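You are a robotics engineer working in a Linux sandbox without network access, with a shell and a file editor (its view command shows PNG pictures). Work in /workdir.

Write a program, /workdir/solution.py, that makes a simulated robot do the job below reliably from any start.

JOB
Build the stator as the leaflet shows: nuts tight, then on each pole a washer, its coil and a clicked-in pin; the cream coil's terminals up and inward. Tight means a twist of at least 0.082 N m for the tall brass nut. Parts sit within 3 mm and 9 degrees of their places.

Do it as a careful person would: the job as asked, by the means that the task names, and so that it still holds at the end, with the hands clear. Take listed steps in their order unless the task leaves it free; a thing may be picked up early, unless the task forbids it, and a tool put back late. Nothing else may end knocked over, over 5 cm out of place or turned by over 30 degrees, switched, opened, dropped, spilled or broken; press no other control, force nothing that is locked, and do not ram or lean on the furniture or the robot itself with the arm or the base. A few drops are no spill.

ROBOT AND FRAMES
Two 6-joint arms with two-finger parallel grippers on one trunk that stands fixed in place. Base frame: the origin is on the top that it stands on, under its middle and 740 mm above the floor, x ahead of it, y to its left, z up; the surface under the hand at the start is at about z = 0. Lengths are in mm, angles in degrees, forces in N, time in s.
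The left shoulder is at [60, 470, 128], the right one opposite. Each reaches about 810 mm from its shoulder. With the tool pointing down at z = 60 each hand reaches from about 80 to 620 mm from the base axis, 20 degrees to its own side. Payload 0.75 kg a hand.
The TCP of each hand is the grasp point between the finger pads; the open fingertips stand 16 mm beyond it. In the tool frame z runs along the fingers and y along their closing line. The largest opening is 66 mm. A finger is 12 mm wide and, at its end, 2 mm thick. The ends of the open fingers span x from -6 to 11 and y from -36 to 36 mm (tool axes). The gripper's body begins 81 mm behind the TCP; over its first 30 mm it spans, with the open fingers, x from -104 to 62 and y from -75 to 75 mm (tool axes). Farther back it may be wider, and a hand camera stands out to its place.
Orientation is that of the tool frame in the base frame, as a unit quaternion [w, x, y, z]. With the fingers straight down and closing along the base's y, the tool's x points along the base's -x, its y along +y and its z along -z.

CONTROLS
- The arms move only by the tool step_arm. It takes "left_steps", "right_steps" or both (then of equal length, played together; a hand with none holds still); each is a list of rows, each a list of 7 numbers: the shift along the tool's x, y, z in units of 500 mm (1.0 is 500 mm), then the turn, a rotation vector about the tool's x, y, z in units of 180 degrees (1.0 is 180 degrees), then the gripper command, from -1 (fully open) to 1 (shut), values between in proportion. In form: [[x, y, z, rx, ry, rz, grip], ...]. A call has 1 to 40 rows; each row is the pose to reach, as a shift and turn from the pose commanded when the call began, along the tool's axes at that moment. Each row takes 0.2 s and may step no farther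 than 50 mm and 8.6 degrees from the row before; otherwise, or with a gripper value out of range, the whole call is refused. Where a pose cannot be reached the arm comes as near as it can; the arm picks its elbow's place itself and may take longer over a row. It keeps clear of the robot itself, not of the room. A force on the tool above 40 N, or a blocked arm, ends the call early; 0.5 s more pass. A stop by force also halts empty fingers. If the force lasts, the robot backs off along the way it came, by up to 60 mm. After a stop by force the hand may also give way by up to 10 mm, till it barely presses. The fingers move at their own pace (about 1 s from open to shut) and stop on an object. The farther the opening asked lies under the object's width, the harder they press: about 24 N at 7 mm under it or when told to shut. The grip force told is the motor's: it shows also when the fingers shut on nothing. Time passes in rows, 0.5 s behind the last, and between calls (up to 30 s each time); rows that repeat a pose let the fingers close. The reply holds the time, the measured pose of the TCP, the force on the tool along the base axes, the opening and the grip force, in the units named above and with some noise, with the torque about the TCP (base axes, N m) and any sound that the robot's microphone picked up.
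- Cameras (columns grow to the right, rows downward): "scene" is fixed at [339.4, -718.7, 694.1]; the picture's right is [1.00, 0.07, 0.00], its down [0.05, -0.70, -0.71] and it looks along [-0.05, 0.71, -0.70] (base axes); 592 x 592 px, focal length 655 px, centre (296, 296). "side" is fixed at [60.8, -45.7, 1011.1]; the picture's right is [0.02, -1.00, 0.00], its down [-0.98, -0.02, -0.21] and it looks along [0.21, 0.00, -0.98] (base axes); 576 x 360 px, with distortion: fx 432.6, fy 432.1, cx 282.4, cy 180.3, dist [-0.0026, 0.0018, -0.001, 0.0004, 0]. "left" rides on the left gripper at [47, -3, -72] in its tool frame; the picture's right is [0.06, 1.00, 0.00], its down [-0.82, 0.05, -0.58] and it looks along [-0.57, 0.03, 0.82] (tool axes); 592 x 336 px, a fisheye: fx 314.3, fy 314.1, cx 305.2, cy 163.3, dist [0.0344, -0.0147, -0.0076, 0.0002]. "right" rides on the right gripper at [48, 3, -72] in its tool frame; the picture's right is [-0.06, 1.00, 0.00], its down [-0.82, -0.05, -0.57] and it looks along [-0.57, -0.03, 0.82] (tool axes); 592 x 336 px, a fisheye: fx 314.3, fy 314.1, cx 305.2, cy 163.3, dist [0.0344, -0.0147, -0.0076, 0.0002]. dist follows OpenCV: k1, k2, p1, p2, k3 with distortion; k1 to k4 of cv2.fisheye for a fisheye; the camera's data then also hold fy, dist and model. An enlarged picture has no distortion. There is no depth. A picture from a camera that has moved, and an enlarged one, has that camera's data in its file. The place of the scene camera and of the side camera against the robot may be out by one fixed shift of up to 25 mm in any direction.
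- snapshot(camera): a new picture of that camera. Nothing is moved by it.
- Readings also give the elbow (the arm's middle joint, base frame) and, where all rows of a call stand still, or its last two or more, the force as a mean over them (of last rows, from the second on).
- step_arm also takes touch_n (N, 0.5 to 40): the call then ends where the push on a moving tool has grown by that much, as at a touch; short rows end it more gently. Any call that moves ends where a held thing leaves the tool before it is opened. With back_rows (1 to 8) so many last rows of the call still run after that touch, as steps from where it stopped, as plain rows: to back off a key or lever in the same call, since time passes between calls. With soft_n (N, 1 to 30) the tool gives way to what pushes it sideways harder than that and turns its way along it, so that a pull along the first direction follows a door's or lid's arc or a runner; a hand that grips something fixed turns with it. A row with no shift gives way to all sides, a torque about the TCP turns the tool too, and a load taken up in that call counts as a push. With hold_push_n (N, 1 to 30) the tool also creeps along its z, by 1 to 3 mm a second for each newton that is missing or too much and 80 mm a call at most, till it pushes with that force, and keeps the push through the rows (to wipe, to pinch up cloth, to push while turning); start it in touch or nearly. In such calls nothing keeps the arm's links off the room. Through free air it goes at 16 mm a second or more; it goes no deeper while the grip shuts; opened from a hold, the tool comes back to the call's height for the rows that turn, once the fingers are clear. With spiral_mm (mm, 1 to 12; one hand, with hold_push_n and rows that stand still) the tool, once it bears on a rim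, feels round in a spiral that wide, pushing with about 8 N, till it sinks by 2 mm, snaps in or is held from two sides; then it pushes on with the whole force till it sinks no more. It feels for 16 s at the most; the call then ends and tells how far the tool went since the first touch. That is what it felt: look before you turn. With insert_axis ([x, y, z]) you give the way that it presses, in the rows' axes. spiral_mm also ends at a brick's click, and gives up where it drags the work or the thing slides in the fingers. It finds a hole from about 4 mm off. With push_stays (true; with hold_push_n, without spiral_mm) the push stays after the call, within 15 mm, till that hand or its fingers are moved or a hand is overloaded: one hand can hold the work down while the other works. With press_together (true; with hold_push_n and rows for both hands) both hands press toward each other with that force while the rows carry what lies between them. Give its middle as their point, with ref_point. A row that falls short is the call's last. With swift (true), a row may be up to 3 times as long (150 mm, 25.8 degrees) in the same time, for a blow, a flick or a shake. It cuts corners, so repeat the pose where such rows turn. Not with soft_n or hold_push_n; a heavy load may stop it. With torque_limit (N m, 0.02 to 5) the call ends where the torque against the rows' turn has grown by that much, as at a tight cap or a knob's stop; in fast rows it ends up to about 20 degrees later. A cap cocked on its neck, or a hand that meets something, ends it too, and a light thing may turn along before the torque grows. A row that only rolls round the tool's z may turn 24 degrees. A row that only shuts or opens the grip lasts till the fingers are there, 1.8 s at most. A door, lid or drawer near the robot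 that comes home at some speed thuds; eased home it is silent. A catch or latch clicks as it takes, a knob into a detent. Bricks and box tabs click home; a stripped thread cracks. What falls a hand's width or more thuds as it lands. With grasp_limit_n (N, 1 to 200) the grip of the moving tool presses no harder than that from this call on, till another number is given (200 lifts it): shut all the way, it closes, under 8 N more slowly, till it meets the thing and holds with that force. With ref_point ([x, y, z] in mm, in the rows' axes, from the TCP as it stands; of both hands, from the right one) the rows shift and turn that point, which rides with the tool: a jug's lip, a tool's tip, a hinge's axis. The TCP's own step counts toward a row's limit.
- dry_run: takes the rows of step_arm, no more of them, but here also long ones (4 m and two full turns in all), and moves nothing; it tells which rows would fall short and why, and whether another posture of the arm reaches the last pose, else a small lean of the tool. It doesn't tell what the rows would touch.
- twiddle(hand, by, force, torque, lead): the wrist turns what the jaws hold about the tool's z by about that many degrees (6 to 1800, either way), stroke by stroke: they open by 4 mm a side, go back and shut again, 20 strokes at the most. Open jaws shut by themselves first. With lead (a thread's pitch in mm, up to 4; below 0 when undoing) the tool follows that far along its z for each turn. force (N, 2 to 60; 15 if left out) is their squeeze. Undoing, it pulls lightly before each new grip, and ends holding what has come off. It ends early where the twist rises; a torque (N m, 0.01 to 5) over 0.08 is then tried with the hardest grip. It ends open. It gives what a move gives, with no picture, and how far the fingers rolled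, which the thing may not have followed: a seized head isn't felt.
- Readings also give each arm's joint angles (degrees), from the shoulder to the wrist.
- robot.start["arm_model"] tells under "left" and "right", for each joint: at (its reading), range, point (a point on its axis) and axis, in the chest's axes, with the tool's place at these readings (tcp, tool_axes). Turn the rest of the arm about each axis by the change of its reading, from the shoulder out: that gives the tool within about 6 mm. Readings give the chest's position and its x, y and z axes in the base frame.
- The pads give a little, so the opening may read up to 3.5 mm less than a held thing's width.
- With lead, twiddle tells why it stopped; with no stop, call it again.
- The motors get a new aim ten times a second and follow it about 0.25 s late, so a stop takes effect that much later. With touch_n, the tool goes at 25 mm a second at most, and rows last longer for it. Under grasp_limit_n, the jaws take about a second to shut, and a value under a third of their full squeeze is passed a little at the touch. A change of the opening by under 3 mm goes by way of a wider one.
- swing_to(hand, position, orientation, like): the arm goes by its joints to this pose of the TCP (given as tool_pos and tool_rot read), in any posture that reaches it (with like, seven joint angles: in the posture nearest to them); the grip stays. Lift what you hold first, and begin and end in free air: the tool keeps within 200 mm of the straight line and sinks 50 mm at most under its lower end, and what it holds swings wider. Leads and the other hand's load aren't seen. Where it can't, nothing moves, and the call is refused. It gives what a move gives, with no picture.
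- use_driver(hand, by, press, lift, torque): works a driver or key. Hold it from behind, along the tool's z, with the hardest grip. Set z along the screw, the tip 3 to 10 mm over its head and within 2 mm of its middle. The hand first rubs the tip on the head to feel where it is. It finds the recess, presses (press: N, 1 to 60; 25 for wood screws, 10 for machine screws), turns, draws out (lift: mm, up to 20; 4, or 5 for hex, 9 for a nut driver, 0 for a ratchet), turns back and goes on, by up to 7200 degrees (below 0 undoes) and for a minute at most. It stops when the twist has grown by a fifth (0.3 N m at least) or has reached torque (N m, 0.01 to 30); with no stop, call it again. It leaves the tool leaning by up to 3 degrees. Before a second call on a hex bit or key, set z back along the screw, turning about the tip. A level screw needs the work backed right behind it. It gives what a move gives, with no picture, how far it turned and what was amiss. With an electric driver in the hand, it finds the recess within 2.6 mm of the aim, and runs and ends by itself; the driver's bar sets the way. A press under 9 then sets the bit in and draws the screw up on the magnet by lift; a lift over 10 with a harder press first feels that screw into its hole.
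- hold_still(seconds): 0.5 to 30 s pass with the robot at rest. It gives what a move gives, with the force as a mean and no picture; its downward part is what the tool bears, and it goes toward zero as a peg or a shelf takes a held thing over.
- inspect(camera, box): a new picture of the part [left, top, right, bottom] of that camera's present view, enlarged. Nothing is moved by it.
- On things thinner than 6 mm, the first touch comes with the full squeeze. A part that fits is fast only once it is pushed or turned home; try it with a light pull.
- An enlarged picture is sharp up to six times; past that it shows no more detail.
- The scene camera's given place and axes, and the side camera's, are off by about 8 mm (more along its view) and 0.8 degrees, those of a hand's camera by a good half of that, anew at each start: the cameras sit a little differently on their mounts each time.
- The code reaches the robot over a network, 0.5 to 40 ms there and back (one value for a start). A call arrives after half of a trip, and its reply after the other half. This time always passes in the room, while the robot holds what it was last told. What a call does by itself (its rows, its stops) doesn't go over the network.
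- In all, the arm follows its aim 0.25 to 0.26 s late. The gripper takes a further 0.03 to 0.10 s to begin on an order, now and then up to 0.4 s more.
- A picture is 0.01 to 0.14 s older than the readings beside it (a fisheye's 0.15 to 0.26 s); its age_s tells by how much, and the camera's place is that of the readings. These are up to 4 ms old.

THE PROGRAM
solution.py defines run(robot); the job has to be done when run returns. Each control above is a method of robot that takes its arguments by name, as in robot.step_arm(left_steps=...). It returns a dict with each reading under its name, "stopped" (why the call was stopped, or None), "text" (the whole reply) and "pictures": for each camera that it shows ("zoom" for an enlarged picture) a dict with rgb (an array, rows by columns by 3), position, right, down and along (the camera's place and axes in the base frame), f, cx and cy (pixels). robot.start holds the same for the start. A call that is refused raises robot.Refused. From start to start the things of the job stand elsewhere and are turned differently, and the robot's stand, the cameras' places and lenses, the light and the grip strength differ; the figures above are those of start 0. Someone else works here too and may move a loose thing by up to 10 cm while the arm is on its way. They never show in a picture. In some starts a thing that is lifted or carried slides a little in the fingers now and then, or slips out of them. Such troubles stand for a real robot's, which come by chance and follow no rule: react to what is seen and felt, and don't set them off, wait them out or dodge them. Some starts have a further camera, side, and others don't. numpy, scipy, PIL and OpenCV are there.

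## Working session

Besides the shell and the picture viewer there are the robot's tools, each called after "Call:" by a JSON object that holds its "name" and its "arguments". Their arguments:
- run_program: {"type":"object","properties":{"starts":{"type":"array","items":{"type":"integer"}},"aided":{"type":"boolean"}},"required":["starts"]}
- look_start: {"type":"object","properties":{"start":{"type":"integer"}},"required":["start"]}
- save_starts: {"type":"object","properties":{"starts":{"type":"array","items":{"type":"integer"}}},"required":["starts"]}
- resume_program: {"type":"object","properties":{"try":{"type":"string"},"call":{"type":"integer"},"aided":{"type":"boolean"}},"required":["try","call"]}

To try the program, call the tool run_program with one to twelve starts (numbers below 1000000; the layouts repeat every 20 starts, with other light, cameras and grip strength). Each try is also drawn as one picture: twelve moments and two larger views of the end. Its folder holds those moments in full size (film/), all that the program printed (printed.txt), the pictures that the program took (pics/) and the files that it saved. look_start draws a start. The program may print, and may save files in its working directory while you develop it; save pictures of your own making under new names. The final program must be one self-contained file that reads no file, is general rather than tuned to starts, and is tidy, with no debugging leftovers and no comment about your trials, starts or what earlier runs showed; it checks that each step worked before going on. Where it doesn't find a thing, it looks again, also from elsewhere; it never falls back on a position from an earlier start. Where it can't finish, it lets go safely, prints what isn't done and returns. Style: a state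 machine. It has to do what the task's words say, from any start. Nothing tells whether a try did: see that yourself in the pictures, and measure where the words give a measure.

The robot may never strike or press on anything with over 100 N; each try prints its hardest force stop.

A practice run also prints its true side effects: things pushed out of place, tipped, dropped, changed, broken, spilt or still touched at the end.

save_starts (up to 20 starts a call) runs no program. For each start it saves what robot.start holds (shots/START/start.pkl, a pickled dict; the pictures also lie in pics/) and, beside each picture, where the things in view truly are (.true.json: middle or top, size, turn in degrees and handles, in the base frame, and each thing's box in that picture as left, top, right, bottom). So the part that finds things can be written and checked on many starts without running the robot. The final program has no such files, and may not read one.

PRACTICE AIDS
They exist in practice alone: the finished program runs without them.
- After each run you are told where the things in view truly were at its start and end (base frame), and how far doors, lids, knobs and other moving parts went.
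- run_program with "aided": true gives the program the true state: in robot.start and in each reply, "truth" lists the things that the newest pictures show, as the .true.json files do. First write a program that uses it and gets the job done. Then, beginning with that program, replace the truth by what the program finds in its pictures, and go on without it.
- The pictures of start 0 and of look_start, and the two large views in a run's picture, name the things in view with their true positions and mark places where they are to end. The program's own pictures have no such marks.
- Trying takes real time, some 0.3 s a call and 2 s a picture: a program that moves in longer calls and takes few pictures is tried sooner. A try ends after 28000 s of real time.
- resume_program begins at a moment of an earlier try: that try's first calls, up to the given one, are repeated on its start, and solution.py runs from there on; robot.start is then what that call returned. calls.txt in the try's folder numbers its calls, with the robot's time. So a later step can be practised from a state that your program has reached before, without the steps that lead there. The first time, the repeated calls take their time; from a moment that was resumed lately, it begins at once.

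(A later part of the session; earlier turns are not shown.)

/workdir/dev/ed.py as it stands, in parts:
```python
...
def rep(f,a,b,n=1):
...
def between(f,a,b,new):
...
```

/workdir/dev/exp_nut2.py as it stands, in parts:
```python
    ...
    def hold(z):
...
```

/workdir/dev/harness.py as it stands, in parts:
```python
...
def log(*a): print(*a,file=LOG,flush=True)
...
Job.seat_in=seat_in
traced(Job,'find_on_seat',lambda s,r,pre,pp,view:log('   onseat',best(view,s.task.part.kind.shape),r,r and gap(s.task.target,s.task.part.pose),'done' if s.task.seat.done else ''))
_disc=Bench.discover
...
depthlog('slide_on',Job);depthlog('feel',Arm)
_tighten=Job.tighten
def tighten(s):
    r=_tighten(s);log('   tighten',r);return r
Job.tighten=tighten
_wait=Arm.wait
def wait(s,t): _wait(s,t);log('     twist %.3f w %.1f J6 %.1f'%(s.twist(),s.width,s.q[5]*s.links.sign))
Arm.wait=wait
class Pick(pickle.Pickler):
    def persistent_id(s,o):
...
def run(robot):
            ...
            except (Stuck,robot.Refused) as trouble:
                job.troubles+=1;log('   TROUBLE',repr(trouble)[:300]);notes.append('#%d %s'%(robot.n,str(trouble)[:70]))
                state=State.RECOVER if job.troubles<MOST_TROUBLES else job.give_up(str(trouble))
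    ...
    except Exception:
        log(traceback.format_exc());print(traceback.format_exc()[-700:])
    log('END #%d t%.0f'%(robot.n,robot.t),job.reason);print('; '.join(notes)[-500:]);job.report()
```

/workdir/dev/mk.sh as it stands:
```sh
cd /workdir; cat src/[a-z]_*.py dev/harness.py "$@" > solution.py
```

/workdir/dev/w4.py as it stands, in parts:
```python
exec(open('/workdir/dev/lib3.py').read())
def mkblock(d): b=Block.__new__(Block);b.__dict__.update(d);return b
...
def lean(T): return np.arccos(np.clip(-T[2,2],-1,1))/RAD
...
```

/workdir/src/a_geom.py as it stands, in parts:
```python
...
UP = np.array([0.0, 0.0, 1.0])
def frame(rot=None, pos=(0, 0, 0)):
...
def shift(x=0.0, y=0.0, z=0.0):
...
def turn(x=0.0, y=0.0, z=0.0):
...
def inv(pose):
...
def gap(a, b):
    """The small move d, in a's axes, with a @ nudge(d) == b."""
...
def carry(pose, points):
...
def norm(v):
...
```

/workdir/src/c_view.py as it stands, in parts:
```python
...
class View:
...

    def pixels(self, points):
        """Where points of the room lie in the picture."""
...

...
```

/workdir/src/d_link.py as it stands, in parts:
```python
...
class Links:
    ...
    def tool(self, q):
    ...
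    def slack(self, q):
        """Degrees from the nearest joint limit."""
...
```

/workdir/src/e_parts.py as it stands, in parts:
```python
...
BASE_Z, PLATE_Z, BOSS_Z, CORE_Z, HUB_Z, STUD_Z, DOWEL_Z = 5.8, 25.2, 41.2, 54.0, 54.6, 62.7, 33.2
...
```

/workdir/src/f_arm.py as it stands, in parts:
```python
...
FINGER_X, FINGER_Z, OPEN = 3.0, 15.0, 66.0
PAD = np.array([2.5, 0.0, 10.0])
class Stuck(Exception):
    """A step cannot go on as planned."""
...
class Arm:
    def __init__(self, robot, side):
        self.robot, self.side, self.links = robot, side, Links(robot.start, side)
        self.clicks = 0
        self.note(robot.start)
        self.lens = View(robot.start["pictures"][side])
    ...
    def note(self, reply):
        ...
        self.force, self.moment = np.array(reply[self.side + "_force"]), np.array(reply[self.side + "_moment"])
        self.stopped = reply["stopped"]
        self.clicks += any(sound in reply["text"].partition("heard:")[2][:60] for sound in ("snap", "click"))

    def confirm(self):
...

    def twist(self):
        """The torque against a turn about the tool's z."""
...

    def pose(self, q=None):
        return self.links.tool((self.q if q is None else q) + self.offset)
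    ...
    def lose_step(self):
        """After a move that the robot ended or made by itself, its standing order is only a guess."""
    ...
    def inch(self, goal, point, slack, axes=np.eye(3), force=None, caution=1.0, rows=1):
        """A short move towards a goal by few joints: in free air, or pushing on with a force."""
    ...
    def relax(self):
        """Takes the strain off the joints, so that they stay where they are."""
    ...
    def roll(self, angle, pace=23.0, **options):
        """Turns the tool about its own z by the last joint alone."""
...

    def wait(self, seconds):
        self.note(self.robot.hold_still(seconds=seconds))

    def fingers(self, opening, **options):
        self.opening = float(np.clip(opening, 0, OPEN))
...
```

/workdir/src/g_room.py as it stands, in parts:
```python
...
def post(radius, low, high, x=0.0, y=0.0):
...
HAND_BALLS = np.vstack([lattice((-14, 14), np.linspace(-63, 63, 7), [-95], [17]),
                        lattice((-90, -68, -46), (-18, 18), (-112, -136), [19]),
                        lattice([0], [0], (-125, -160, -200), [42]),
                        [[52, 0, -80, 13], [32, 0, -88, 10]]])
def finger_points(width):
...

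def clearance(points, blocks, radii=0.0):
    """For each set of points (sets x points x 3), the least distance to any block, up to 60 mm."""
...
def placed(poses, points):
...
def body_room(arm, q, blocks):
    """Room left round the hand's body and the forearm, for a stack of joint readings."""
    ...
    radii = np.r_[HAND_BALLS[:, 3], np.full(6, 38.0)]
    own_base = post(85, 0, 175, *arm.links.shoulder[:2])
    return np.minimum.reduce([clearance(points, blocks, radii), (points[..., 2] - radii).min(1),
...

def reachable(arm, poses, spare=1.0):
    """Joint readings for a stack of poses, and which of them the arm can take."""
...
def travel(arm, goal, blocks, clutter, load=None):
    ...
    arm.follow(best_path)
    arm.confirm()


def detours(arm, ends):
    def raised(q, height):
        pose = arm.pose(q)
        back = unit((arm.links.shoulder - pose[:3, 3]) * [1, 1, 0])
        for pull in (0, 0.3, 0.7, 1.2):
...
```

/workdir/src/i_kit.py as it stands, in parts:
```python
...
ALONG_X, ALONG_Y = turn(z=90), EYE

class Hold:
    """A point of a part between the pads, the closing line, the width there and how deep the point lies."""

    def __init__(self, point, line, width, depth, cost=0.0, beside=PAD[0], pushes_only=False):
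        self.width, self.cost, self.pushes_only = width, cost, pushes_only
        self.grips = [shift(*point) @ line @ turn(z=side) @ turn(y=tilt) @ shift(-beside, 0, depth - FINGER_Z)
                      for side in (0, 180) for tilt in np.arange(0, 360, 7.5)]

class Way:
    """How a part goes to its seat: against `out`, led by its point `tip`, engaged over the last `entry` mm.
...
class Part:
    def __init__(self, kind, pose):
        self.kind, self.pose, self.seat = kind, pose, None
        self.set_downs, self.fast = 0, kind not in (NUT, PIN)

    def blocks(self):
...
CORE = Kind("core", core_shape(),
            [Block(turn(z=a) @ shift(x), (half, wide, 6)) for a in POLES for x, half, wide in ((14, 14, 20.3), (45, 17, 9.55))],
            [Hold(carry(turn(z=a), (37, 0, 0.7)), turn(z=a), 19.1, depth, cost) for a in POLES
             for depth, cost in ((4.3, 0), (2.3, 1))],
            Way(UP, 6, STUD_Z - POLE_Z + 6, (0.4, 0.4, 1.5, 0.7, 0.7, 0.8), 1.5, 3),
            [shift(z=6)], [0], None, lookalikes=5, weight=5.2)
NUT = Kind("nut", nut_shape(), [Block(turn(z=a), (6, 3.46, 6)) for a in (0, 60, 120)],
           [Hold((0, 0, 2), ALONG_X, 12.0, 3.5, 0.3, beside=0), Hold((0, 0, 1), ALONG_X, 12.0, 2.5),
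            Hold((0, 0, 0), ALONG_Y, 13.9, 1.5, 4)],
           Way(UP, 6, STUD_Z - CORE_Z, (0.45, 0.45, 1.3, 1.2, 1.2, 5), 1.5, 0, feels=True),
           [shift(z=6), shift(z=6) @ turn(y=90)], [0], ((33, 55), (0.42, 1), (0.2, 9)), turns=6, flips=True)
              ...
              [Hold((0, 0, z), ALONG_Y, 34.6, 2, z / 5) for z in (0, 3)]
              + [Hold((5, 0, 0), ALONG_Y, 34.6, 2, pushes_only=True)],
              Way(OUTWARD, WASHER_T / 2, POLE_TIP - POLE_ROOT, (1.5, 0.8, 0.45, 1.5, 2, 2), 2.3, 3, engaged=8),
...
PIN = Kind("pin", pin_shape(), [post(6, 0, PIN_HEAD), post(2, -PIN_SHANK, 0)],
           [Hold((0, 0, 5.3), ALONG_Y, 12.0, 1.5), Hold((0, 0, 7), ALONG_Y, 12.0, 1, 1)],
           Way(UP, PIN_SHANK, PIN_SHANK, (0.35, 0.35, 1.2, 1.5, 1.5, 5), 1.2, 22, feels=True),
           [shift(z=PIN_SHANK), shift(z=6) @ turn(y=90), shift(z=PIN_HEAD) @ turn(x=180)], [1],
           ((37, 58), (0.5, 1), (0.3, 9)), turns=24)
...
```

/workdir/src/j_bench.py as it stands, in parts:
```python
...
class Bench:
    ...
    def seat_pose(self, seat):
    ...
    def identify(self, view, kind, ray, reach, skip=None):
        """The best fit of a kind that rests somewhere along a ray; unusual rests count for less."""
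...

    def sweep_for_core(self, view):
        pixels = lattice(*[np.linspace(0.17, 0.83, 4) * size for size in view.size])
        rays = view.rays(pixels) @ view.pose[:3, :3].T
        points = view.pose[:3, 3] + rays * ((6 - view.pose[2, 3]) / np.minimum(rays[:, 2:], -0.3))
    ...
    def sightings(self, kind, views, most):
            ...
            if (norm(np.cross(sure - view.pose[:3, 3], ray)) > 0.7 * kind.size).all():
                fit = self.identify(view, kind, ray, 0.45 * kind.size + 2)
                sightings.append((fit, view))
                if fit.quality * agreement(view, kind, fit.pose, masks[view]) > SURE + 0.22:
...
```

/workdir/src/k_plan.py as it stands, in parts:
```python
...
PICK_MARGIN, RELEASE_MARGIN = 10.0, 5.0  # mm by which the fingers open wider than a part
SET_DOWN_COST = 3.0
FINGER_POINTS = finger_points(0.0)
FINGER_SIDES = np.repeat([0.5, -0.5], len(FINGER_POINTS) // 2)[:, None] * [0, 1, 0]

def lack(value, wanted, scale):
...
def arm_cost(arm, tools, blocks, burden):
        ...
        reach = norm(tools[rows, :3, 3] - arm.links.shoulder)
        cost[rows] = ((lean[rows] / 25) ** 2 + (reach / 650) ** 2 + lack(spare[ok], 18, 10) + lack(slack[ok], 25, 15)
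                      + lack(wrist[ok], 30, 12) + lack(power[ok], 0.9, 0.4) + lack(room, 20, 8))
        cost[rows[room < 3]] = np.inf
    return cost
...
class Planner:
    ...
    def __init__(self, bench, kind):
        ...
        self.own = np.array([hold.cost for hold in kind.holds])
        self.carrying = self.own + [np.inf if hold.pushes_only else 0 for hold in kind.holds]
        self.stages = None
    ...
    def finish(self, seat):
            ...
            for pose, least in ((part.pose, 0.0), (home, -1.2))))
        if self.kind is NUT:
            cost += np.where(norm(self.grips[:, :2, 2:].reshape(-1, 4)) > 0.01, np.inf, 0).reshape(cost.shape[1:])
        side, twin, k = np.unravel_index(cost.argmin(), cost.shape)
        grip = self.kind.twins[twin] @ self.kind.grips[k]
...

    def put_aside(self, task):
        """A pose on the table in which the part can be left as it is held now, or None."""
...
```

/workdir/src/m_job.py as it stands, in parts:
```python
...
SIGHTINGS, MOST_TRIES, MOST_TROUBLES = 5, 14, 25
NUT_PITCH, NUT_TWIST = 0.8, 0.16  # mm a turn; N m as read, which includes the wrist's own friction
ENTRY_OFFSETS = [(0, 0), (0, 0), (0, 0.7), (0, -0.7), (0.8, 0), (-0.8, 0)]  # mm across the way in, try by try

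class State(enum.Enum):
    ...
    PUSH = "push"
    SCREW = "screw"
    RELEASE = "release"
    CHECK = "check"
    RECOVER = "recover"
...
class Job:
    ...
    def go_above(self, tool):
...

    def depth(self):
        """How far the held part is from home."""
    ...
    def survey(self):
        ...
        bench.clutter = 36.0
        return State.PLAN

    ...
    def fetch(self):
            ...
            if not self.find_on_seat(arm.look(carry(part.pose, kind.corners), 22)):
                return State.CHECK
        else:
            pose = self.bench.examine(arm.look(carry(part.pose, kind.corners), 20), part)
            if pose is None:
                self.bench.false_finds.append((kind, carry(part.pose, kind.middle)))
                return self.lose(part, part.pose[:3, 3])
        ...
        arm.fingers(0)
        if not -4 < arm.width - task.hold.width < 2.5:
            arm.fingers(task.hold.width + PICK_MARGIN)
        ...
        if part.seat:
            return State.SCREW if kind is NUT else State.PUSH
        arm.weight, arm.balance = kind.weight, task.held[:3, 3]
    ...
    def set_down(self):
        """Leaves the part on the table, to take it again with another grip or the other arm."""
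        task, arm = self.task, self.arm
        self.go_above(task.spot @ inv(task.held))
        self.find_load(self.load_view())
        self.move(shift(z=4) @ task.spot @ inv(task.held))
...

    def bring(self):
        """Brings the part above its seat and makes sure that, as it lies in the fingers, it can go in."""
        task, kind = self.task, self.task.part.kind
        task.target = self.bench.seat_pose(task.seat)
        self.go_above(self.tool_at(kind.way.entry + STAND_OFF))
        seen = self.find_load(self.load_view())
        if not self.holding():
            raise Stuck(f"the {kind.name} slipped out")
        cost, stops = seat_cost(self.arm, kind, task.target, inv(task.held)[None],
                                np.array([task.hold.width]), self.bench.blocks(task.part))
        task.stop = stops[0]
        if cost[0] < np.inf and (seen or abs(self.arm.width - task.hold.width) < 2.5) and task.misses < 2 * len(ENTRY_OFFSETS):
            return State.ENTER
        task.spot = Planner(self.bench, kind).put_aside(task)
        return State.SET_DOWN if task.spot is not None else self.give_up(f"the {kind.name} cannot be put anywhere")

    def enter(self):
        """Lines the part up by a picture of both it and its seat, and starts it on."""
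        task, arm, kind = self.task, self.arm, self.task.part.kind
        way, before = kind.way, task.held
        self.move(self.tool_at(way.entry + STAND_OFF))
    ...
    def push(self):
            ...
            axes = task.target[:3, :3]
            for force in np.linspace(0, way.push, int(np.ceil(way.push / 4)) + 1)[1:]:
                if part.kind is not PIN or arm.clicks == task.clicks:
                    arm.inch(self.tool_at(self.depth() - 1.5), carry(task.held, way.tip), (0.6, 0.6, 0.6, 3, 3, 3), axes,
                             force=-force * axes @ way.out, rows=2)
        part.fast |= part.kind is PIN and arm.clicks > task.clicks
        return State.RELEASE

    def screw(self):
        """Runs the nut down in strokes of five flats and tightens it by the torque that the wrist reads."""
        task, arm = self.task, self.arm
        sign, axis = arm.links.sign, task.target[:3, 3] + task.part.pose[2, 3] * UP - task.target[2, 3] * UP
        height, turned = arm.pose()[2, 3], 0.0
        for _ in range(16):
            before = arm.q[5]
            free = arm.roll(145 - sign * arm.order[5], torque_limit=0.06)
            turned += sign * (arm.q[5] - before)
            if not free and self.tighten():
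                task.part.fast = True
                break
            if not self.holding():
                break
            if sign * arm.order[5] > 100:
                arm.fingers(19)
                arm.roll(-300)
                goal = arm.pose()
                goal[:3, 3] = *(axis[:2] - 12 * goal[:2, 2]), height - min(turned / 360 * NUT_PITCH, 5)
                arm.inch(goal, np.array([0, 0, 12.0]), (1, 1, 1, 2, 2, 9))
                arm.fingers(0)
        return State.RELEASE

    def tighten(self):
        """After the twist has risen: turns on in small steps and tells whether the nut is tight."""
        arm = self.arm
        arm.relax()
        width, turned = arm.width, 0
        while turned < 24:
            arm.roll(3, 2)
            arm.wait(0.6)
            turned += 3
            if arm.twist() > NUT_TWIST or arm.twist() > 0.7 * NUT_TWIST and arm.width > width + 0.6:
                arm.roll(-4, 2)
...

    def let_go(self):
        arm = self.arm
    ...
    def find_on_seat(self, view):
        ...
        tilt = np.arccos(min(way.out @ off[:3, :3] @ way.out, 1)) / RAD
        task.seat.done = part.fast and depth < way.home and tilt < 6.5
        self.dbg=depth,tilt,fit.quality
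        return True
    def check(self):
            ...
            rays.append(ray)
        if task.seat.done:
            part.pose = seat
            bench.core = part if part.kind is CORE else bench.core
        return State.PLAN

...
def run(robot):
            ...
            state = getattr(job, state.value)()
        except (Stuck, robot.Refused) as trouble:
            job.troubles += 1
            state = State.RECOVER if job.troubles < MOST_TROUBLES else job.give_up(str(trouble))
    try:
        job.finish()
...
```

```bash
cd /workdir; grep "^838 " runs/026_start5/trace.txt | cut -c90-420; cat > /tmp/e.py <<'E'
import sys;sys.path.insert(0,'/workdir/dev')
from ed import *
# crops
rep('c_view.py','''    def pixels(self, points):''','''    def around(self, pixel, half):
        """The part of the picture within so many pixels of one."""
        part = copy.copy(self)
        (left, top), (right, bottom) = (np.clip(np.round(pixel + side * half), 0, self.size).astype(int) for side in (-1, 1))
        part.rgb, part.free = self.rgb[top:bottom, left:right], self.free[top:bottom, left:right]
        part.size, part.centre = np.array(part.rgb.shape[1::-1]), self.centre - (left, top)
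        part.slopes, part.maps, part.tones = {}, {}, None
        return part

    def pixels(self, points):''')
rep('j_bench.py','''    def sweep_for_core(self, view):
''','''    def sweep_for_core(self, view):
        view = view.around(view.size / 2, view.size)
''')
rep('j_bench.py','''                fit = self.identify(view, kind, ray, 0.45 * kind.size + 2)
''','''                pixel, scale = view.pixels(view.pose[:3, 3] + ray), view.f[0] / (view.pose[2, 3] - CORE_Z)
                fit = self.identify(view.around(pixel, scale * (1.6 * kind.size + 12)), kind, ray, 0.45 * kind.size + 2)
''')
# own base, short moves
between('g_room.py','    own_base = post(85','def reachable','''    foot = post(118, 0, 80, *arm.links.shoulder[:2])
    waist = post(85, 0, 175, *arm.links.shoulder[:2])
    return np.minimum.reduce([clearance(points, blocks, radii), (points[..., 2] - radii).min(1),
                              clearance(points[:, :len(HAND_BALLS)], [foot, waist], HAND_BALLS[:, 3]),
                              clearance(placed(poses, OPEN_FINGERS), [foot])])


def free_room(arm, q, blocks, load=None):
    """Room left round the whole hand, with the points of a load, in free air."""
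    points = placed(arm.pose(q), OPEN_FINGERS if load is None else np.vstack([finger_points(arm.width), load]))
    return np.minimum.reduce([clearance(points, blocks), points[..., 2].min(1), body_room(arm, q, blocks)])


''')
rep('g_room.py','''def clearance(points''','''OPEN_FINGERS = finger_points(OPEN)


def clearance(points''')
rep('f_arm.py','''self.stopped = reply["stopped"]
''','''self.stopped = reply["stopped"] or ("out of reach" if "out of reach" in reply["text"] else None)
''')
rep('f_arm.py','self.clicks = 0\n','self.clicks, self.tried = 0, []\n')
between('f_arm.py','    def twist(self):','    def pose(','''    def twist(self, readings=3):
        """The torque against a turn about the tool's z, as the mean of some readings at rest."""
        total = 0.0
        for _ in range(readings):
            self.note(self.robot.hold_still(seconds=0.5))
            total -= self.moment @ self.links.tool(self.q)[:3, 2]
        return total / readings

''')
between('f_arm.py','    def wait(self','    def fingers','')
between('k_plan.py','        cost[rows] = ((lean','        cost[rows[room < 3]]','''        again = sum(np.abs((q[0, ok] - other) / SAME_POSTURE).max(1) < 1 for other in arm.tried)
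        cost[rows] = ((lean[rows] / 25) ** 2 + (reach / 650) ** 2 + lack(spare[ok], 22, 7) + lack(slack[ok], 25, 10)
                      + lack(wrist[ok], 30, 12) + lack(power[ok], 0.9, 0.4) + lack(room, 20, 8) + 1.5 * again)
''')
rep('k_plan.py','SET_DOWN_COST = 3.0\n','SET_DOWN_COST = 3.0\nSAME_POSTURE = np.array([6, 12, 12, 12, 12, 20])  # degrees; one that was tried in vain costs more\n')
# holds
between('i_kit.py','class Hold:','        self.grips = [shift(*point)','''class Hold:
    """A point of a part between the pads, the closing line, the width there and how deep the point lies.
    A hold with a use serves only for that, on the seat."""

    def __init__(self, point, line, width, depth, cost=0.0, beside=PAD[0], use=None):
        self.width, self.cost, self.use = width, cost, use
''')
rep('i_kit.py','for side in (0, 180) for tilt in np.arange(0, 360, 7.5)]','for side in (0, 180) for tilt in ([180] if use in ("screw", "tighten") else np.arange(0, 360, 7.5))]')
rep('i_kit.py','pushes_only=True','use="push"')
between('i_kit.py','           [Hold((0, 0, 2), ALONG_X, 12.0','           Way(UP, 6, STUD_Z - CORE_Z','''           [Hold((0, 0, 1), ALONG_X, 12.0, 2.5), Hold((0, 0, 0), ALONG_Y, 13.9, 1.5, 4),
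            Hold((0, 0, 2), ALONG_X, 12.0, 3.5, beside=0, use="screw"), Hold((0, 0, 0), ALONG_X, 12.0, 4.5, use="tighten")],
''')
rep('i_kit.py','(0.4, 0.4, 1.5, 0.7, 0.7, 0.8), 1.5, 3),','(0.4, 0.4, 1.5, 0.7, 0.7, 0.8), 1.5, 3, feels=True),')
rep('i_kit.py','5), 1.2, 22, feels','5), 1.5, 22, feels')
rep('i_kit.py','''        self.set_downs, self.fast = 0, kind not in (NUT, PIN)
''','''        self.set_downs, self.fast, self.snug, self.twists = 0, kind not in (NUT, PIN), False, []
''')
rep('k_plan.py','np.inf if hold.pushes_only else 0','np.inf if hold.use else 0')
between('k_plan.py','''        if self.kind is NUT:
            cost +=''','        side, twin, k =','''        if self.kind is NUT:
            cost += [0 if hold.use == ("tighten" if part.snug else "screw") else np.inf for hold in self.kind.holds]
''')
between('k_plan.py','    def put_aside(',None,'''    def reseat(self, task, seats):
        """Settles to which seat, and turned which way, a held part goes; tells whether any will do."""
        grips, blocks = self.kind.twins @ inv(task.held), self.bench.blocks(task.part)
        widths = np.full(len(grips), task.hold.width)
        seats = sorted(seats, key=lambda seat: seat is not task.seat)
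        costs, stops = np.swapaxes([seat_cost(task.arm, self.kind, self.bench.seat_pose(seat), grips, widths, blocks)
                                    for seat in seats], 0, 1)
        costs[0, 0] -= 5
        row, k = np.unravel_index(costs.argmin(), costs.shape)
        task.seat, task.held, task.stop = seats[row], inv(grips[k]), stops[row, k]
        return costs.min() < np.inf

    def put_aside(self, task):
        """A pose on the table in which the part can be left as it is held now; if need be, one that topples."""
        grip, width, blocks = inv(task.held), np.array([task.hold.width]), self.bench.blocks(task.part)
        hanging = turn(y=180) @ frame(task.held[:3, :3])
        hanging = shift(z=-carry(hanging, self.kind.corners)[:, 2].min()) @ hanging
        for rests in (self.kind.stands, self.kind.rests[1:], [hanging]):
            poses = np.array([turn(z=yaw) @ rest @ twin for yaw in range(0, 360, 30) for rest in rests
                              for twin in self.kind.twins])
            for spot in self.free_spots(12) if rests else ():
                cost = loose_cost(task.arm, spot, poses @ grip, np.repeat(width, len(poses)), blocks,
                                  RELEASE_MARGIN, -2, self.kind.weight)
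                if cost.min() < 12:
                    return spot @ poses[cost.argmin()]
        return None


''')
# states
rep('m_job.py','''    SCREW = "screw"
''','''    SCREW = "screw"
    TIGHTEN = "tighten"
''')
rep('m_job.py','''NUT_PITCH, NUT_TWIST = 0.8, 0.16  # mm a turn; N m as read, which includes the wrist's own friction
''','''NUT_PITCH, NUT_TIGHT, WRIST_FRICTION = 0.8, 0.082, 0.03  # mm a turn; N m; N m that a reading has in excess
''')
between('m_job.py','    def screw(self):','    def let_go(','''    def screw(self):
        """Runs the nut down in strokes of five flats, until it bears."""
        task, arm = self.task, self.arm
        sign, axis, height, turned = arm.links.sign, task.target[:2, 3], arm.pose()[2, 3], 0.0
        for _ in range(12):
            before = arm.q[5]
            task.part.snug = not arm.roll(145 - sign * arm.order[5], torque_limit=0.06)
            turned += sign * (arm.q[5] - before)
            if task.part.snug or not self.gripping():
                break
            arm.fingers(19)
            arm.roll(-300)
            goal = arm.pose()
            goal[:3, 3] = *(axis - 12 * goal[:2, 2]), height - min(turned / 360 * NUT_PITCH, 5)
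            arm.inch(goal, np.array([0, 0, 12.0]), (1, 1, 1, 2, 2, 9))
            arm.fingers(0)
            arm.confirm()
        return State.RELEASE

    def tighten(self):
        """Turns on in small steps till the twist is well over its mark, or the nut pries the jaws open."""
        arm, nut = self.arm, self.task.part
        width, readings, twist = arm.width, [0.0], 0.0
        while twist < 1.5 * NUT_TIGHT and abs(arm.width - width) < 0.6 and len(readings) < 14 and arm.roll(2.5, 2):
            readings.append(arm.twist() - WRIST_FRICTION)
            twist = max(twist, np.mean(readings[-2:]))
        arm.roll(-5, 2)
        nut.twists.append(twist)
        nut.snug = twist > 0.5 * NUT_TIGHT
        nut.fast = twist > 1.25 * NUT_TIGHT or sum(other > NUT_TIGHT for other in nut.twists) >= 3
        return State.RELEASE

''')
rep('m_job.py','''    def depth(self):''','''    def gripping(self):
        """Whether the jaws stand at the width of the chosen hold."""
        return -2.8 < self.arm.width - self.task.hold.width < 2

    def depth(self):''')
rep('m_job.py','if not -4 < arm.width - task.hold.width < 2.5:','if not self.gripping():')
rep('m_job.py','return State.SCREW if kind is NUT else State.PUSH','return {"screw": State.SCREW, "tighten": State.TIGHTEN}.get(task.hold.use, State.PUSH)')
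rep('m_job.py','''                return State.CHECK
        else:
            pose = self.bench.examine''','''                return State.CHECK
            if task.seat.done:
                return State.PLAN
        else:
            pose = self.bench.examine''')
rep('m_job.py','''        arm.confirm()
        arm.relax()
        off = gap(goal, arm.pose()) * [1, 0, 1, 0, 1, 0]
''','''        arm.confirm()
        arm.tried.append(arm.q)
        if norm(carry(arm.pose(), PAD) - carry(goal, PAD)) > 3:
            raise Stuck(f"the fingers did not get round the {kind.name}")
        arm.relax()
        off = gap(goal, arm.pose()) * [1, 0, 1, 0, 1, 0]
''')
between('m_job.py','    def bring(self):','    def enter(','''    def bring(self):
        """Brings the part above its seat and makes sure that, as it lies in the fingers, it can go in."""
        task, kind, planner = self.task, self.task.part.kind, Planner(self.bench, self.task.part.kind)
        seats = [seat for step in self.steps for seat in step if seat.kind is kind and seat.part is None]
        sound = task.misses < 2 * len(ENTRY_OFFSETS)
        for _ in range(2):
            sound = sound and planner.reseat(task, seats)
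            task.target = self.bench.seat_pose(task.seat)
            if sound and norm(gap(self.arm.pose(), shift(z=HOVER) @ self.tool_at(kind.way.entry + STAND_OFF))) > 15:
                self.go_above(self.tool_at(kind.way.entry + STAND_OFF))
                sound = self.find_load(self.load_view()) or self.gripping()
            if not self.holding():
                raise Stuck(f"the {kind.name} slipped out")
        if sound:
            return State.ENTER
        self.arm.tried.append(self.arm.q)
        task.spot = planner.put_aside(task)
        return State.SET_DOWN if task.spot is not None else self.give_up(f"the {kind.name} cannot be put anywhere")

''')
between('m_job.py','            for force in np.linspace','        return State.RELEASE','''            for force in np.linspace(0, way.push, int(np.ceil(way.push / 4)) + 1)[1:]:
                if part.kind is PIN and arm.clicks > task.clicks and (self.depth() < 0.3 or force > 12):
                    break
                arm.inch(self.tool_at(self.depth() - 1.5), carry(task.held, way.tip), (0.6, 0.6, 0.6, 3, 3, 3), axes,
                         force=-force * axes @ way.out, rows=2)
            part.fast |= part.kind is PIN and (arm.clicks > task.clicks or self.depth() < 0.3)
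''')
rep('m_job.py','''        task.seat.done = part.fast and depth < way.home and tilt < 6.5
''','''        part.snug &= depth < way.home
        if part.fast and depth < way.home and tilt < 6.5:
            task.seat.done, part.pose = True, bench.seat_pose(task.seat)
            bench.core = part if kind is CORE else bench.core
            for arm in self.arms:
                arm.tried.clear()
''')
rep('m_job.py','''        if task.seat.done:
            part.pose = seat
            bench.core = part if part.kind is CORE else bench.core
        return State.PLAN''','''        return State.PLAN''')
rep('m_job.py','''        task, arm = self.task, self.arm
        if self.bench.fixture is None or''','''        task, arm = self.task, self.arm
        arm.tried += [arm.q] * 2
        if self.bench.fixture is None or''')
rep('m_job.py','''        except (Stuck, robot.Refused) as trouble:
            job.troubles += 1
''','''        except (Stuck, robot.Refused) as trouble:
            job.troubles += 1
            job.arm.lose_step()
''')
H='dev/harness.py'
between(H,'_tighten=Job.tighten','class Pick','''_tighten=Job.tighten
def tighten(s):
    del TW[:];r=_tighten(s);log('   tighten',' '.join(TW),np.array(s.task.part.twists),s.task.part.fast);return r
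Job.tighten=tighten
_twist=Arm.twist;TW=[]
def twist(s,*a): r=_twist(s,*a);TW.append('%.3f/%.1f'%(r,s.width));return r
Arm.twist=twist
''')
rep(H,"job.troubles+=1;","job.troubles+=1;job.arm.lose_step();")
rep(H,"r and gap(s.task.target,s.task.part.pose),","r and np.array(s.dbg),")
rep('m_job.py','self.dbg=depth,tilt,fit.quality','self.dbg=(depth,tilt,*gap(seat,fit.pose))')
rep(H,"log('END #%d t%.0f'%(robot.n,robot.t),job.reason)","log('END #%d t%.0f rss%d'%(robot.n,robot.t,__import__('resource').getrusage(0).ru_maxrss//1024),job.reason)")
rep(H,"print(traceback.format_exc()[-700:])","print(traceback.format_exc()[-200:])")
rep(H,"[-500:])","[-200:])")
E
python3 /tmp/e.py; python3 dev/w4.py 0 2 5; cat dev/w2.py; /usr/bin/time -v python3 dev/w2.py 023 8 2>&1 | grep -i "maximum res\|^8"
```

```text
al_mm': 3} ['the right tool went since the first touch: [-0.2, -0.1, -5.3]', 'heard: snap', 'stopped in row 3 (right hand): it sank and bears again, or is held from two sides; the commanded pose is now the measured one']
0 98s | cor L30:7 | nut R6:1+r0:1 R8:2+r0:1 | was R7:5s6+r15:2 R7:5s6+r15:2 R7:5s6+r15:2 R7:5s8+r0:3 R1:5s6+r8:2 | cre R6:1 | cop L7:1 R11:1 | gre R30:6 L1>stage(130,69)7 R8:3 | pin R15:2 R7:2 R15:2 L15:2 R7:3 | pic R21>stage(210,-110)7 R8:2
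2 156s | cor L22:4 | nut R7:1+r0:1 R6:1+r0:1 | was R6:4s6+r15:2 R6:4s6+r15:2 R9:5s6+r15:2 R9:5s6+r8:2 R8:5s8+r8:3 | cre R7:1 | cop L7:1 R29:5 | gre R8:1 L7:2 | pin R14:1 R7:2 R14:2 L30:12 R44>stage(210,55)24 L30:10 | pic R7:2
5 127s | cor L0:2 | nut R14:2+l0:1 L15:2+l0:1 | was R7:5s6+l8:2 L7:5s6+l15:2 L8:5s6+l15:2 L7:5s6+l15:2 L7:6s8+l0:3 | cre L8:1 | cop L7:1 L0:2 | gre L7:1 L7:3 | pin R14:2 R14:2 R14:5s6+l8:3 L30:7 R43>stage(130,-108)24 L30:10 | pic L0:3
exec(open('/workdir/dev/lib3.py').read())
if __name__=='__main__':
    ims=[]
    for s in map(int,sys.argv[2:]):
        B,V=survey(s,sys.argv[1]);ims.append(plot(B,V))
        pickle.dump(dict(F=B.fixture,leaflet=B.leaflet,boards=[b.__dict__ for b in B.boards],racks=[b.__dict__ for b in B.racks],parts=[(p.kind.name,p.pose) for p in B.parts]),open(f'/tmp/bench{s}.pkl','wb'))
        cv2.imwrite(f'/tmp/map{s}.png',ims[-1])
        for t in things(s):
            K=[k for k in KINDS if all(w in t['name'] for w in k.name.split())][0]
            d=[norm(p.pose[:2,3]-t['centre'][:2]) for p in B.parts if p.kind is K]
            if min(d+[99])>15: print('   off',t['name'],t['centre'],min(d+[99]))
```

```bash
cd /workdir; ls; wc -l src/*.py; cat dev/opt.py | head -30; cat dev/mk.sh; cat dev/harness.py
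```

```text
dev
pics
runs
shots
solution.py
src
src_old
start0
    80 src/a_geom.py
   127 src/b_shape.py
   229 src/c_view.py
    84 src/d_link.py
   120 src/e_parts.py
   224 src/f_arm.py
   168 src/g_room.py
    82 src/h_sight.py
   136 src/i_kit.py
   266 src/j_bench.py
   199 src/k_plan.py
   514 src/m_job.py
  2229 total
def run(robot):
    import re
    out=[]
    for side in ('right','left'):
        arm=Arm(robot,side);P0=arm.links.tool(arm.q);sh=arm.links.shoulder*[1,1,0];sg=1 if side=='right' else -1
        cases=[(sh,sg*az,z,lean,roll,270) for az,z,lean in (((35,25,0),(35,25,-20),(35,25,20),(80,25,0),(35,90,0),(35,200,0)) if sg>0 else ((35,25,0),)) for roll in range(-150,151,30)]
        cases+=[(np.zeros(3),-sg*az,z,lean,roll,230) for az,z,lean in (((60,25,0),(0,25,0),(60,25,20),(30,150,0)) if sg>0 else ()) for roll in range(-150,151,50)]
        for c,az,z,lean,roll,R0 in cases:
            def P(R):
                p=(shift(*c)@turn(z=az)@shift(R,0,z))[:3,3];w=heading(p-sh)
                return shift(*p)@turn(z=az)@turn(y=-lean)@turn(z=w-az+roll)@turn(y=180)
            mid=arm.links.tool((arm.q+arm.solve(P(R0))[0])/2)
            Rs=R0-5*np.arange(37)
            poses=[arm.links.tool(arm.q+(arm.solve(P(R0))[0]-arm.q)*k/3) for k in (1,2)]+[P(R) for R in Rs]
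            try: r=robot.dry_run(**{side+'_steps':[np.r_[gap(P0,p)/ROW_UNITS,-1].tolist() for p in poses]})
            except robot.Refused as e: log('refused',e);continue
            out.append((side,c,az,z,lean,roll,np.array(poses),r['text']))
            log(side,az,z,lean,roll,r['text'][:300].replace('\n',' '))
    pickle.dump(out,open('dry.pkl','wb'))
cd /workdir; cat src/[a-z]_*.py dev/harness.py "$@" > solution.py


# ======================= development harness (not part of the final program) =======================
import pickle,time,os,glob,traceback,json
np.set_printoptions(precision=2, suppress=True, linewidth=250)
LOG=open('log.txt','a')
def log(*a): print(*a,file=LOG,flush=True)
class Spy:
    def __init__(s,robot,n=0): s.r=robot;s.start=robot.start;s.Refused=robot.Refused;s.n=n;s.last=robot.start;s.t=robot.start['time'];s.tr=open('trace.txt','a')
    def __getattr__(s,name):
        if name.startswith('__'): raise AttributeError(name)
        f=getattr(s.r,name)
        def g(**k):
            s.n+=1
            r=f(**k)
            if 'time' in r: s.last=r;s.t=r['time']
            side=k.get('hand') or k.get('camera') or ('left' if 'left_steps' in k else 'right' if 'right_steps' in k else JOB[0].arm.side)
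            ex=[l for l in r['text'].split('\n') if l and not l.startswith(('left_','right_','chest','time','stops so far','truth','right joints','left joints'))]
            if side+'_tool_pos' in r: print(s.n,'%.1f'%s.t,name,side[0],len(k.get(side+'_steps',())),np.array(r[side+'_tool_pos']),'F',np.array(r[side+'_force']),'M',r[side+'_moment'][2],'w',r[side+'_grip_width'],'J6',r[side+'_joint angles'][6],{a:b for a,b in k.items() if a in('torque_limit','spiral_mm')} or '',ex or '',file=s.tr,flush=True)
            if name not in('inspect','snapshot') and (ex or r.get('stopped')) and 'torque_limit' not in k: log('     #%d'%s.n,r.get('stopped') or '',[e[:200] for e in ex])
            return r
        return g
JOB=[None];SPY=[None]
def keep(view,name): pickle.dump(dict(view.__dict__,slopes={},maps={},tones=None,rgb=cv2.imencode('.png',view.rgb)[1]),open(name+'.pkl','wb'))
def draw(view,shape,pose,blockers):
    if not hasattr(view,'no'): return
    back=inv(view.pose);o=Outline(view,shape,back@pose,[(a,back@b) for a,b in blockers],most=260)
    im=IM.setdefault(view.no,view.rgb[:,:,::-1].copy())
    if len(o.rows):
        m,c=o.nearest_edges(2)
        for p,ok in zip(o.pixels,(np.abs(m)<1.2)&(c>0.2)): cv2.circle(im,tuple((p*8).astype(int)),8,(0,255,0) if ok else (0,0,255),-1,cv2.LINE_AA,3)
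    cv2.imwrite('v%04d.jpg'%view.no,im)
    for k in list(IM):
        if k!=view.no: del IM[k]
IM={};FITS=[]
_look=Arm.look
def look(self,*a):
    v=_look(self,*a);v.no=SPY[0].n;keep(v,'v%04d'%v.no);cv2.imwrite('v%04d.jpg'%v.no,v.rgb[:,:,::-1]);return v
Arm.look=look
_locate=locate
def locate(view,shape,guesses,cov,reach=0.0,blockers=(),tries=3):
    f=_locate(view,shape,guesses,cov,reach,blockers,tries);FITS.append((f,shape,blockers,f.quality));return f
def traced(cls,name,after):
    f=getattr(cls,name)
    def g(self,*a,**k):
        del FITS[:];pre=copy.copy(JOB[0].task);pp=pre and pre.part.pose;r=f(self,*a,**k);after(self,r,pre,pp,*a);return r
    setattr(cls,name,g)
def best(view,shape):
    L=[x for x in FITS if x[1] is shape]
    if not L: return 'none'
    f,_,bl,q=max(L,key=lambda x:x[0].quality);draw(view,shape,f.pose,bl);return 'v%d q%.2f n%d/%d'%(view.no,f.quality,f.count,len(L))
traced(Bench,'examine',lambda s,r,pre,pp,view,part:log('   examine',best(view,part.kind.shape),None if r is None else gap(part.pose,r),None if r is None else 'z %.1f'%r[2,3]))
traced(Job,'find_load',lambda s,r,pre,pp,view:log('   load',best(view,s.task.part.kind.shape),gap(inv(pre.held),inv(s.task.held)),'w',s.arm.width))
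_seat_in=Job.seat_in
def seat_in(s,view,seat,others=()):
    n=len(FITS);r=_seat_in(s,view,seat,others);L=FITS[n:];f=L[-1];del FITS[n:];draw(view,f[1],f[0].pose,f[2]);log('   base q%.2f n%d/%d'%(f[0].quality,f[0].count,len(L)),gap(s.bench.seat_pose(seat),r));return r
Job.seat_in=seat_in
traced(Job,'find_on_seat',lambda s,r,pre,pp,view:log('   onseat',best(view,s.task.part.kind.shape),r,r and np.array(s.dbg),'done' if s.task.seat.done else ''))
_disc=Bench.discover
def discover(s,kind,views,wanted):
    r=_disc(s,kind,views,wanted);log('   discover',kind.name,[v.no for v in views][-1:],' '.join('(%.0f,%.0f,%.0f|%.1f q%.2f)'%(*p.pose[:3,3],p.pose[2,2],p.q) for p in r),'' if len(r)==wanted else 'MISSING');return r
Bench.discover=discover
_sight=Calibration.sight
def sight(s,arm,view):
    del FITS[:];r=_sight(s,arm,view);log('   sight',arm.side,r,best(view,FIXTURE),s.values[24:]);return r
Calibration.sight=sight
_settle=Arm.settle
def settle(s,goal,point=PAD,slack=(0.6,0.6,0.6,1,1,1),axes=np.eye(3),rounds=12):
    n=SPY[0].n;r=_settle(s,goal,point,slack,axes,rounds);log('   settle',r,SPY[0].n-n,s.miss(goal,point,np.ones(6),axes)[0]);return r
Arm.settle=settle
def depthlog(name,cls):
    f=getattr(cls,name)
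    def g(s,*a,**k):
        j=JOB[0];d=j.depth();r=f(s,*a,**k);log('   %s %.1f -> %.1f'%(name,d,j.depth()),gap(j.task.target,j.arm.pose()@j.task.held),'F',j.arm.force);return r
    setattr(cls,name,g)
depthlog('slide_on',Job);depthlog('feel',Arm)
_tighten=Job.tighten
def tighten(s):
    del TW[:];r=_tighten(s);log('   tighten',' '.join(TW),np.array(s.task.part.twists),s.task.part.fast);return r
Job.tighten=tighten
_twist=Arm.twist;TW=[]
def twist(s,*a): r=_twist(s,*a);TW.append('%.3f/%.1f'%(r,s.width));return r
Arm.twist=twist
class Pick(pickle.Pickler):
    def persistent_id(s,o):
        if isinstance(o,Spy): return 'robot'
        if isinstance(o,Kind): return o.name
        if isinstance(o,State): return 'state '+o.name
        if isinstance(o,type) and globals().get(o.__name__) is o and o.__module__==Spy.__module__: return 'class '+o.__name__
def restore(robot,path):
    class U(pickle.Unpickler):
        def persistent_load(s,k): return robot if k=='robot' else globals()[k[6:]] if k.startswith('class ') else State[k[6:]] if k.startswith('state ') else [x for x in KINDS if x.name==k][0]
    return U(open(path,'rb')).load()
def describe(job):
    t=job.task
    if not t: return ''
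    lean=np.arccos(np.clip(-((t.part.pose@t.grip)[2,2]),-1,1))/RAD
    return '%s %s (%.0f,%.0f) seat%.0f lean%.0f try%d miss%d%s'%(t.part.kind.name,t.arm.side,*t.part.pose[:2,3],heading(t.seat.place[:,3]),lean,t.seat.tries,t.misses,'' if t.spot is None else ' stage(%.0f,%.0f)'%tuple(t.spot[:2,3]))
RESUME=None;UNTIL=lambda job,state:False
def run(robot):
    robot=SPY[0]=Spy(robot);notes=[]
    if RESUME: robot.n,job,state=restore(robot,RESUME)
    else: job,state=Job(robot),State.CALIBRATE
    JOB[0]=job
    for a in job.arms: a.lens.rgb=a.lens.rgb[:1,:1]
    try:
        while state is not State.FINISH and not UNTIL(job,state):
            log('#%d t%.0f cpu%.0f %s'%(robot.n,robot.t,time.process_time(),state.name),describe(job) if state in(State.FETCH,State.RECOVER,State.CARRY) else '')
            with open('c%04d_%s.ck'%(robot.n,state.value),'wb') as f: Pick(f).dump((robot.n,job,state))
            if state is State.SEARCH: notes.append('search %s'%job.missing[0].name.split()[0])
            try:
                state=getattr(job,state.value)()
            except (Stuck,robot.Refused) as trouble:
                job.troubles+=1;job.arm.lose_step();log('   TROUBLE',repr(trouble)[:300]);notes.append('#%d %s'%(robot.n,str(trouble)[:70]))
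                state=State.RECOVER if job.troubles<MOST_TROUBLES else job.give_up(str(trouble))
        if state is State.FINISH: job.finish()
    except Exception:
        log(traceback.format_exc());print(traceback.format_exc()[-200:])
    log('END #%d t%.0f rss%d'%(robot.n,robot.t,__import__('resource').getrusage(0).ru_maxrss//1024),job.reason);print('; '.join(notes)[-200:]);job.report()
```

```bash
cd /workdir; : > dev/opt.py; sh dev/mk.sh; cat dev/w2.py; cat dev/w4.py; (time python3 dev/w2.py 023 8 0) 2>&1 | tail -30
```

```text
exec(open('/workdir/dev/lib3.py').read())
if __name__=='__main__':
    ims=[]
    for s in map(int,sys.argv[2:]):
        B,V=survey(s,sys.argv[1]);ims.append(plot(B,V))
        pickle.dump(dict(F=B.fixture,leaflet=B.leaflet,boards=[b.__dict__ for b in B.boards],racks=[b.__dict__ for b in B.racks],parts=[(p.kind.name,p.pose) for p in B.parts]),open(f'/tmp/bench{s}.pkl','wb'))
        cv2.imwrite(f'/tmp/map{s}.png',ims[-1])
        for t in things(s):
            K=[k for k in KINDS if all(w in t['name'] for w in k.name.split())][0]
            d=[norm(p.pose[:2,3]-t['centre'][:2]) for p in B.parts if p.kind is K]
            if min(d+[99])>15: print('   off',t['name'],t['centre'],min(d+[99]))
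exec(open('/workdir/dev/lib3.py').read())
def mkblock(d): b=Block.__new__(Block);b.__dict__.update(d);return b
def bench_of(s):
    b=pickle.load(open(f'/tmp/bench{s}.pkl','rb'));B=Bench(arms_of(s));B.fixture=b['F'];B.leaflet=b['leaflet'];B.boards=[mkblock(d) for d in b['boards']];B.racks=[mkblock(d) for d in b['racks']]
    for n,p in b['parts']: B.parts.append(Part([k for k in KINDS if k.name==n][0],p))
    return B
def lean(T): return np.arccos(np.clip(-T[2,2],-1,1))/RAD
for s in map(int,sys.argv[1:]):
    B=bench_of(s);o=[];t0=time.time()
    for step in leaflet_steps():
        K=step[0].kind;o.append('| '+K.name[:3])
        for n in range(20):
            seats=[x for x in step if not x.done];parts=[p for p in B.parts if p.kind is K and not p.seat]
            if not seats or not parts: break
            P=Planner(B,K);t,part=P.bring(parts,seats)
            if t is None: o.append('NONE(%d,%d)'%tuple(part.pose[:2,3]));B.parts.remove(part);continue
            c=P.dbg[parts.index(part),seats.index(t.seat)];txt='%s%.0f'%(t.arm.side[0].upper(),lean(part.pose@t.grip))
            if t.spot is not None: part.pose=t.spot;part.set_downs+=1;o.append(txt+'>stage(%d,%d)%.0f'%(*t.spot[:2,3],c));continue
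            S=B.seat_pose(t.seat);stop=seat_cost(t.arm,K,S,t.grip[None],np.array([t.hold.width]),B.blocks(part))[1][0]
            txt+=':%.0f'%c+('s%.0f'%stop if stop else '');part.seat=t.seat;t.seat.part=part;t.seat.done=True
            if stop>1.6 or K is NUT:
                part.pose=K.way.at(S,max(stop,5));f=P.finish(t.seat);txt+='+'+('NONE' if f is None else '%s%.0f:%.0f'%(f.arm.side[0],lean(part.pose@f.grip),P.dbg))
            part.pose=S;o.append(txt)
            if K is CORE: B.core=part
    print(s,'%.0fs'%(time.time()-t0),' '.join(o),flush=True)
8 41s gre 82,78 cop 76,71 was 100,94,79,77,70 cre 62 nut 97,96 pin 76,76,74,73,73 cor 84 pic 63
   off cream source coil [464.0, -47.0, 18.0] 26.064715677261635
   off green charging coil [486.0, -105.0, 15.0] 22.514609133868685
   off green charging coil [431.0, -288.0, 15.0] 27.81353983278494
   off red pole washer [306.0, -450.0, 19.0] 20.933881297056693
   off copper lighting coil [250.0, 7.0, 15.0] 99
   off black pickup [173.0, -162.0, 14.0] 28.706827555175018
   off tall brass nut [415.0, -382.0, 6.0] 19.940443562944836
   off tall brass nut [486.0, -152.0, 6.0] 99
   off yellow locking pin [490.0, -388.0, 11.0] 30.199259030383924
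   off yellow locking pin [250.0, -249.0, 11.0] 35.77501010946517
0 36s gre 78,69 cop 73,68 was 90,73,68,65,63 cre 82 nut 93,76 pin 71,71,67,65,63 cor 87 pic 76

real	1m19.877s
user	1m18.585s
sys	0m1.003s
```

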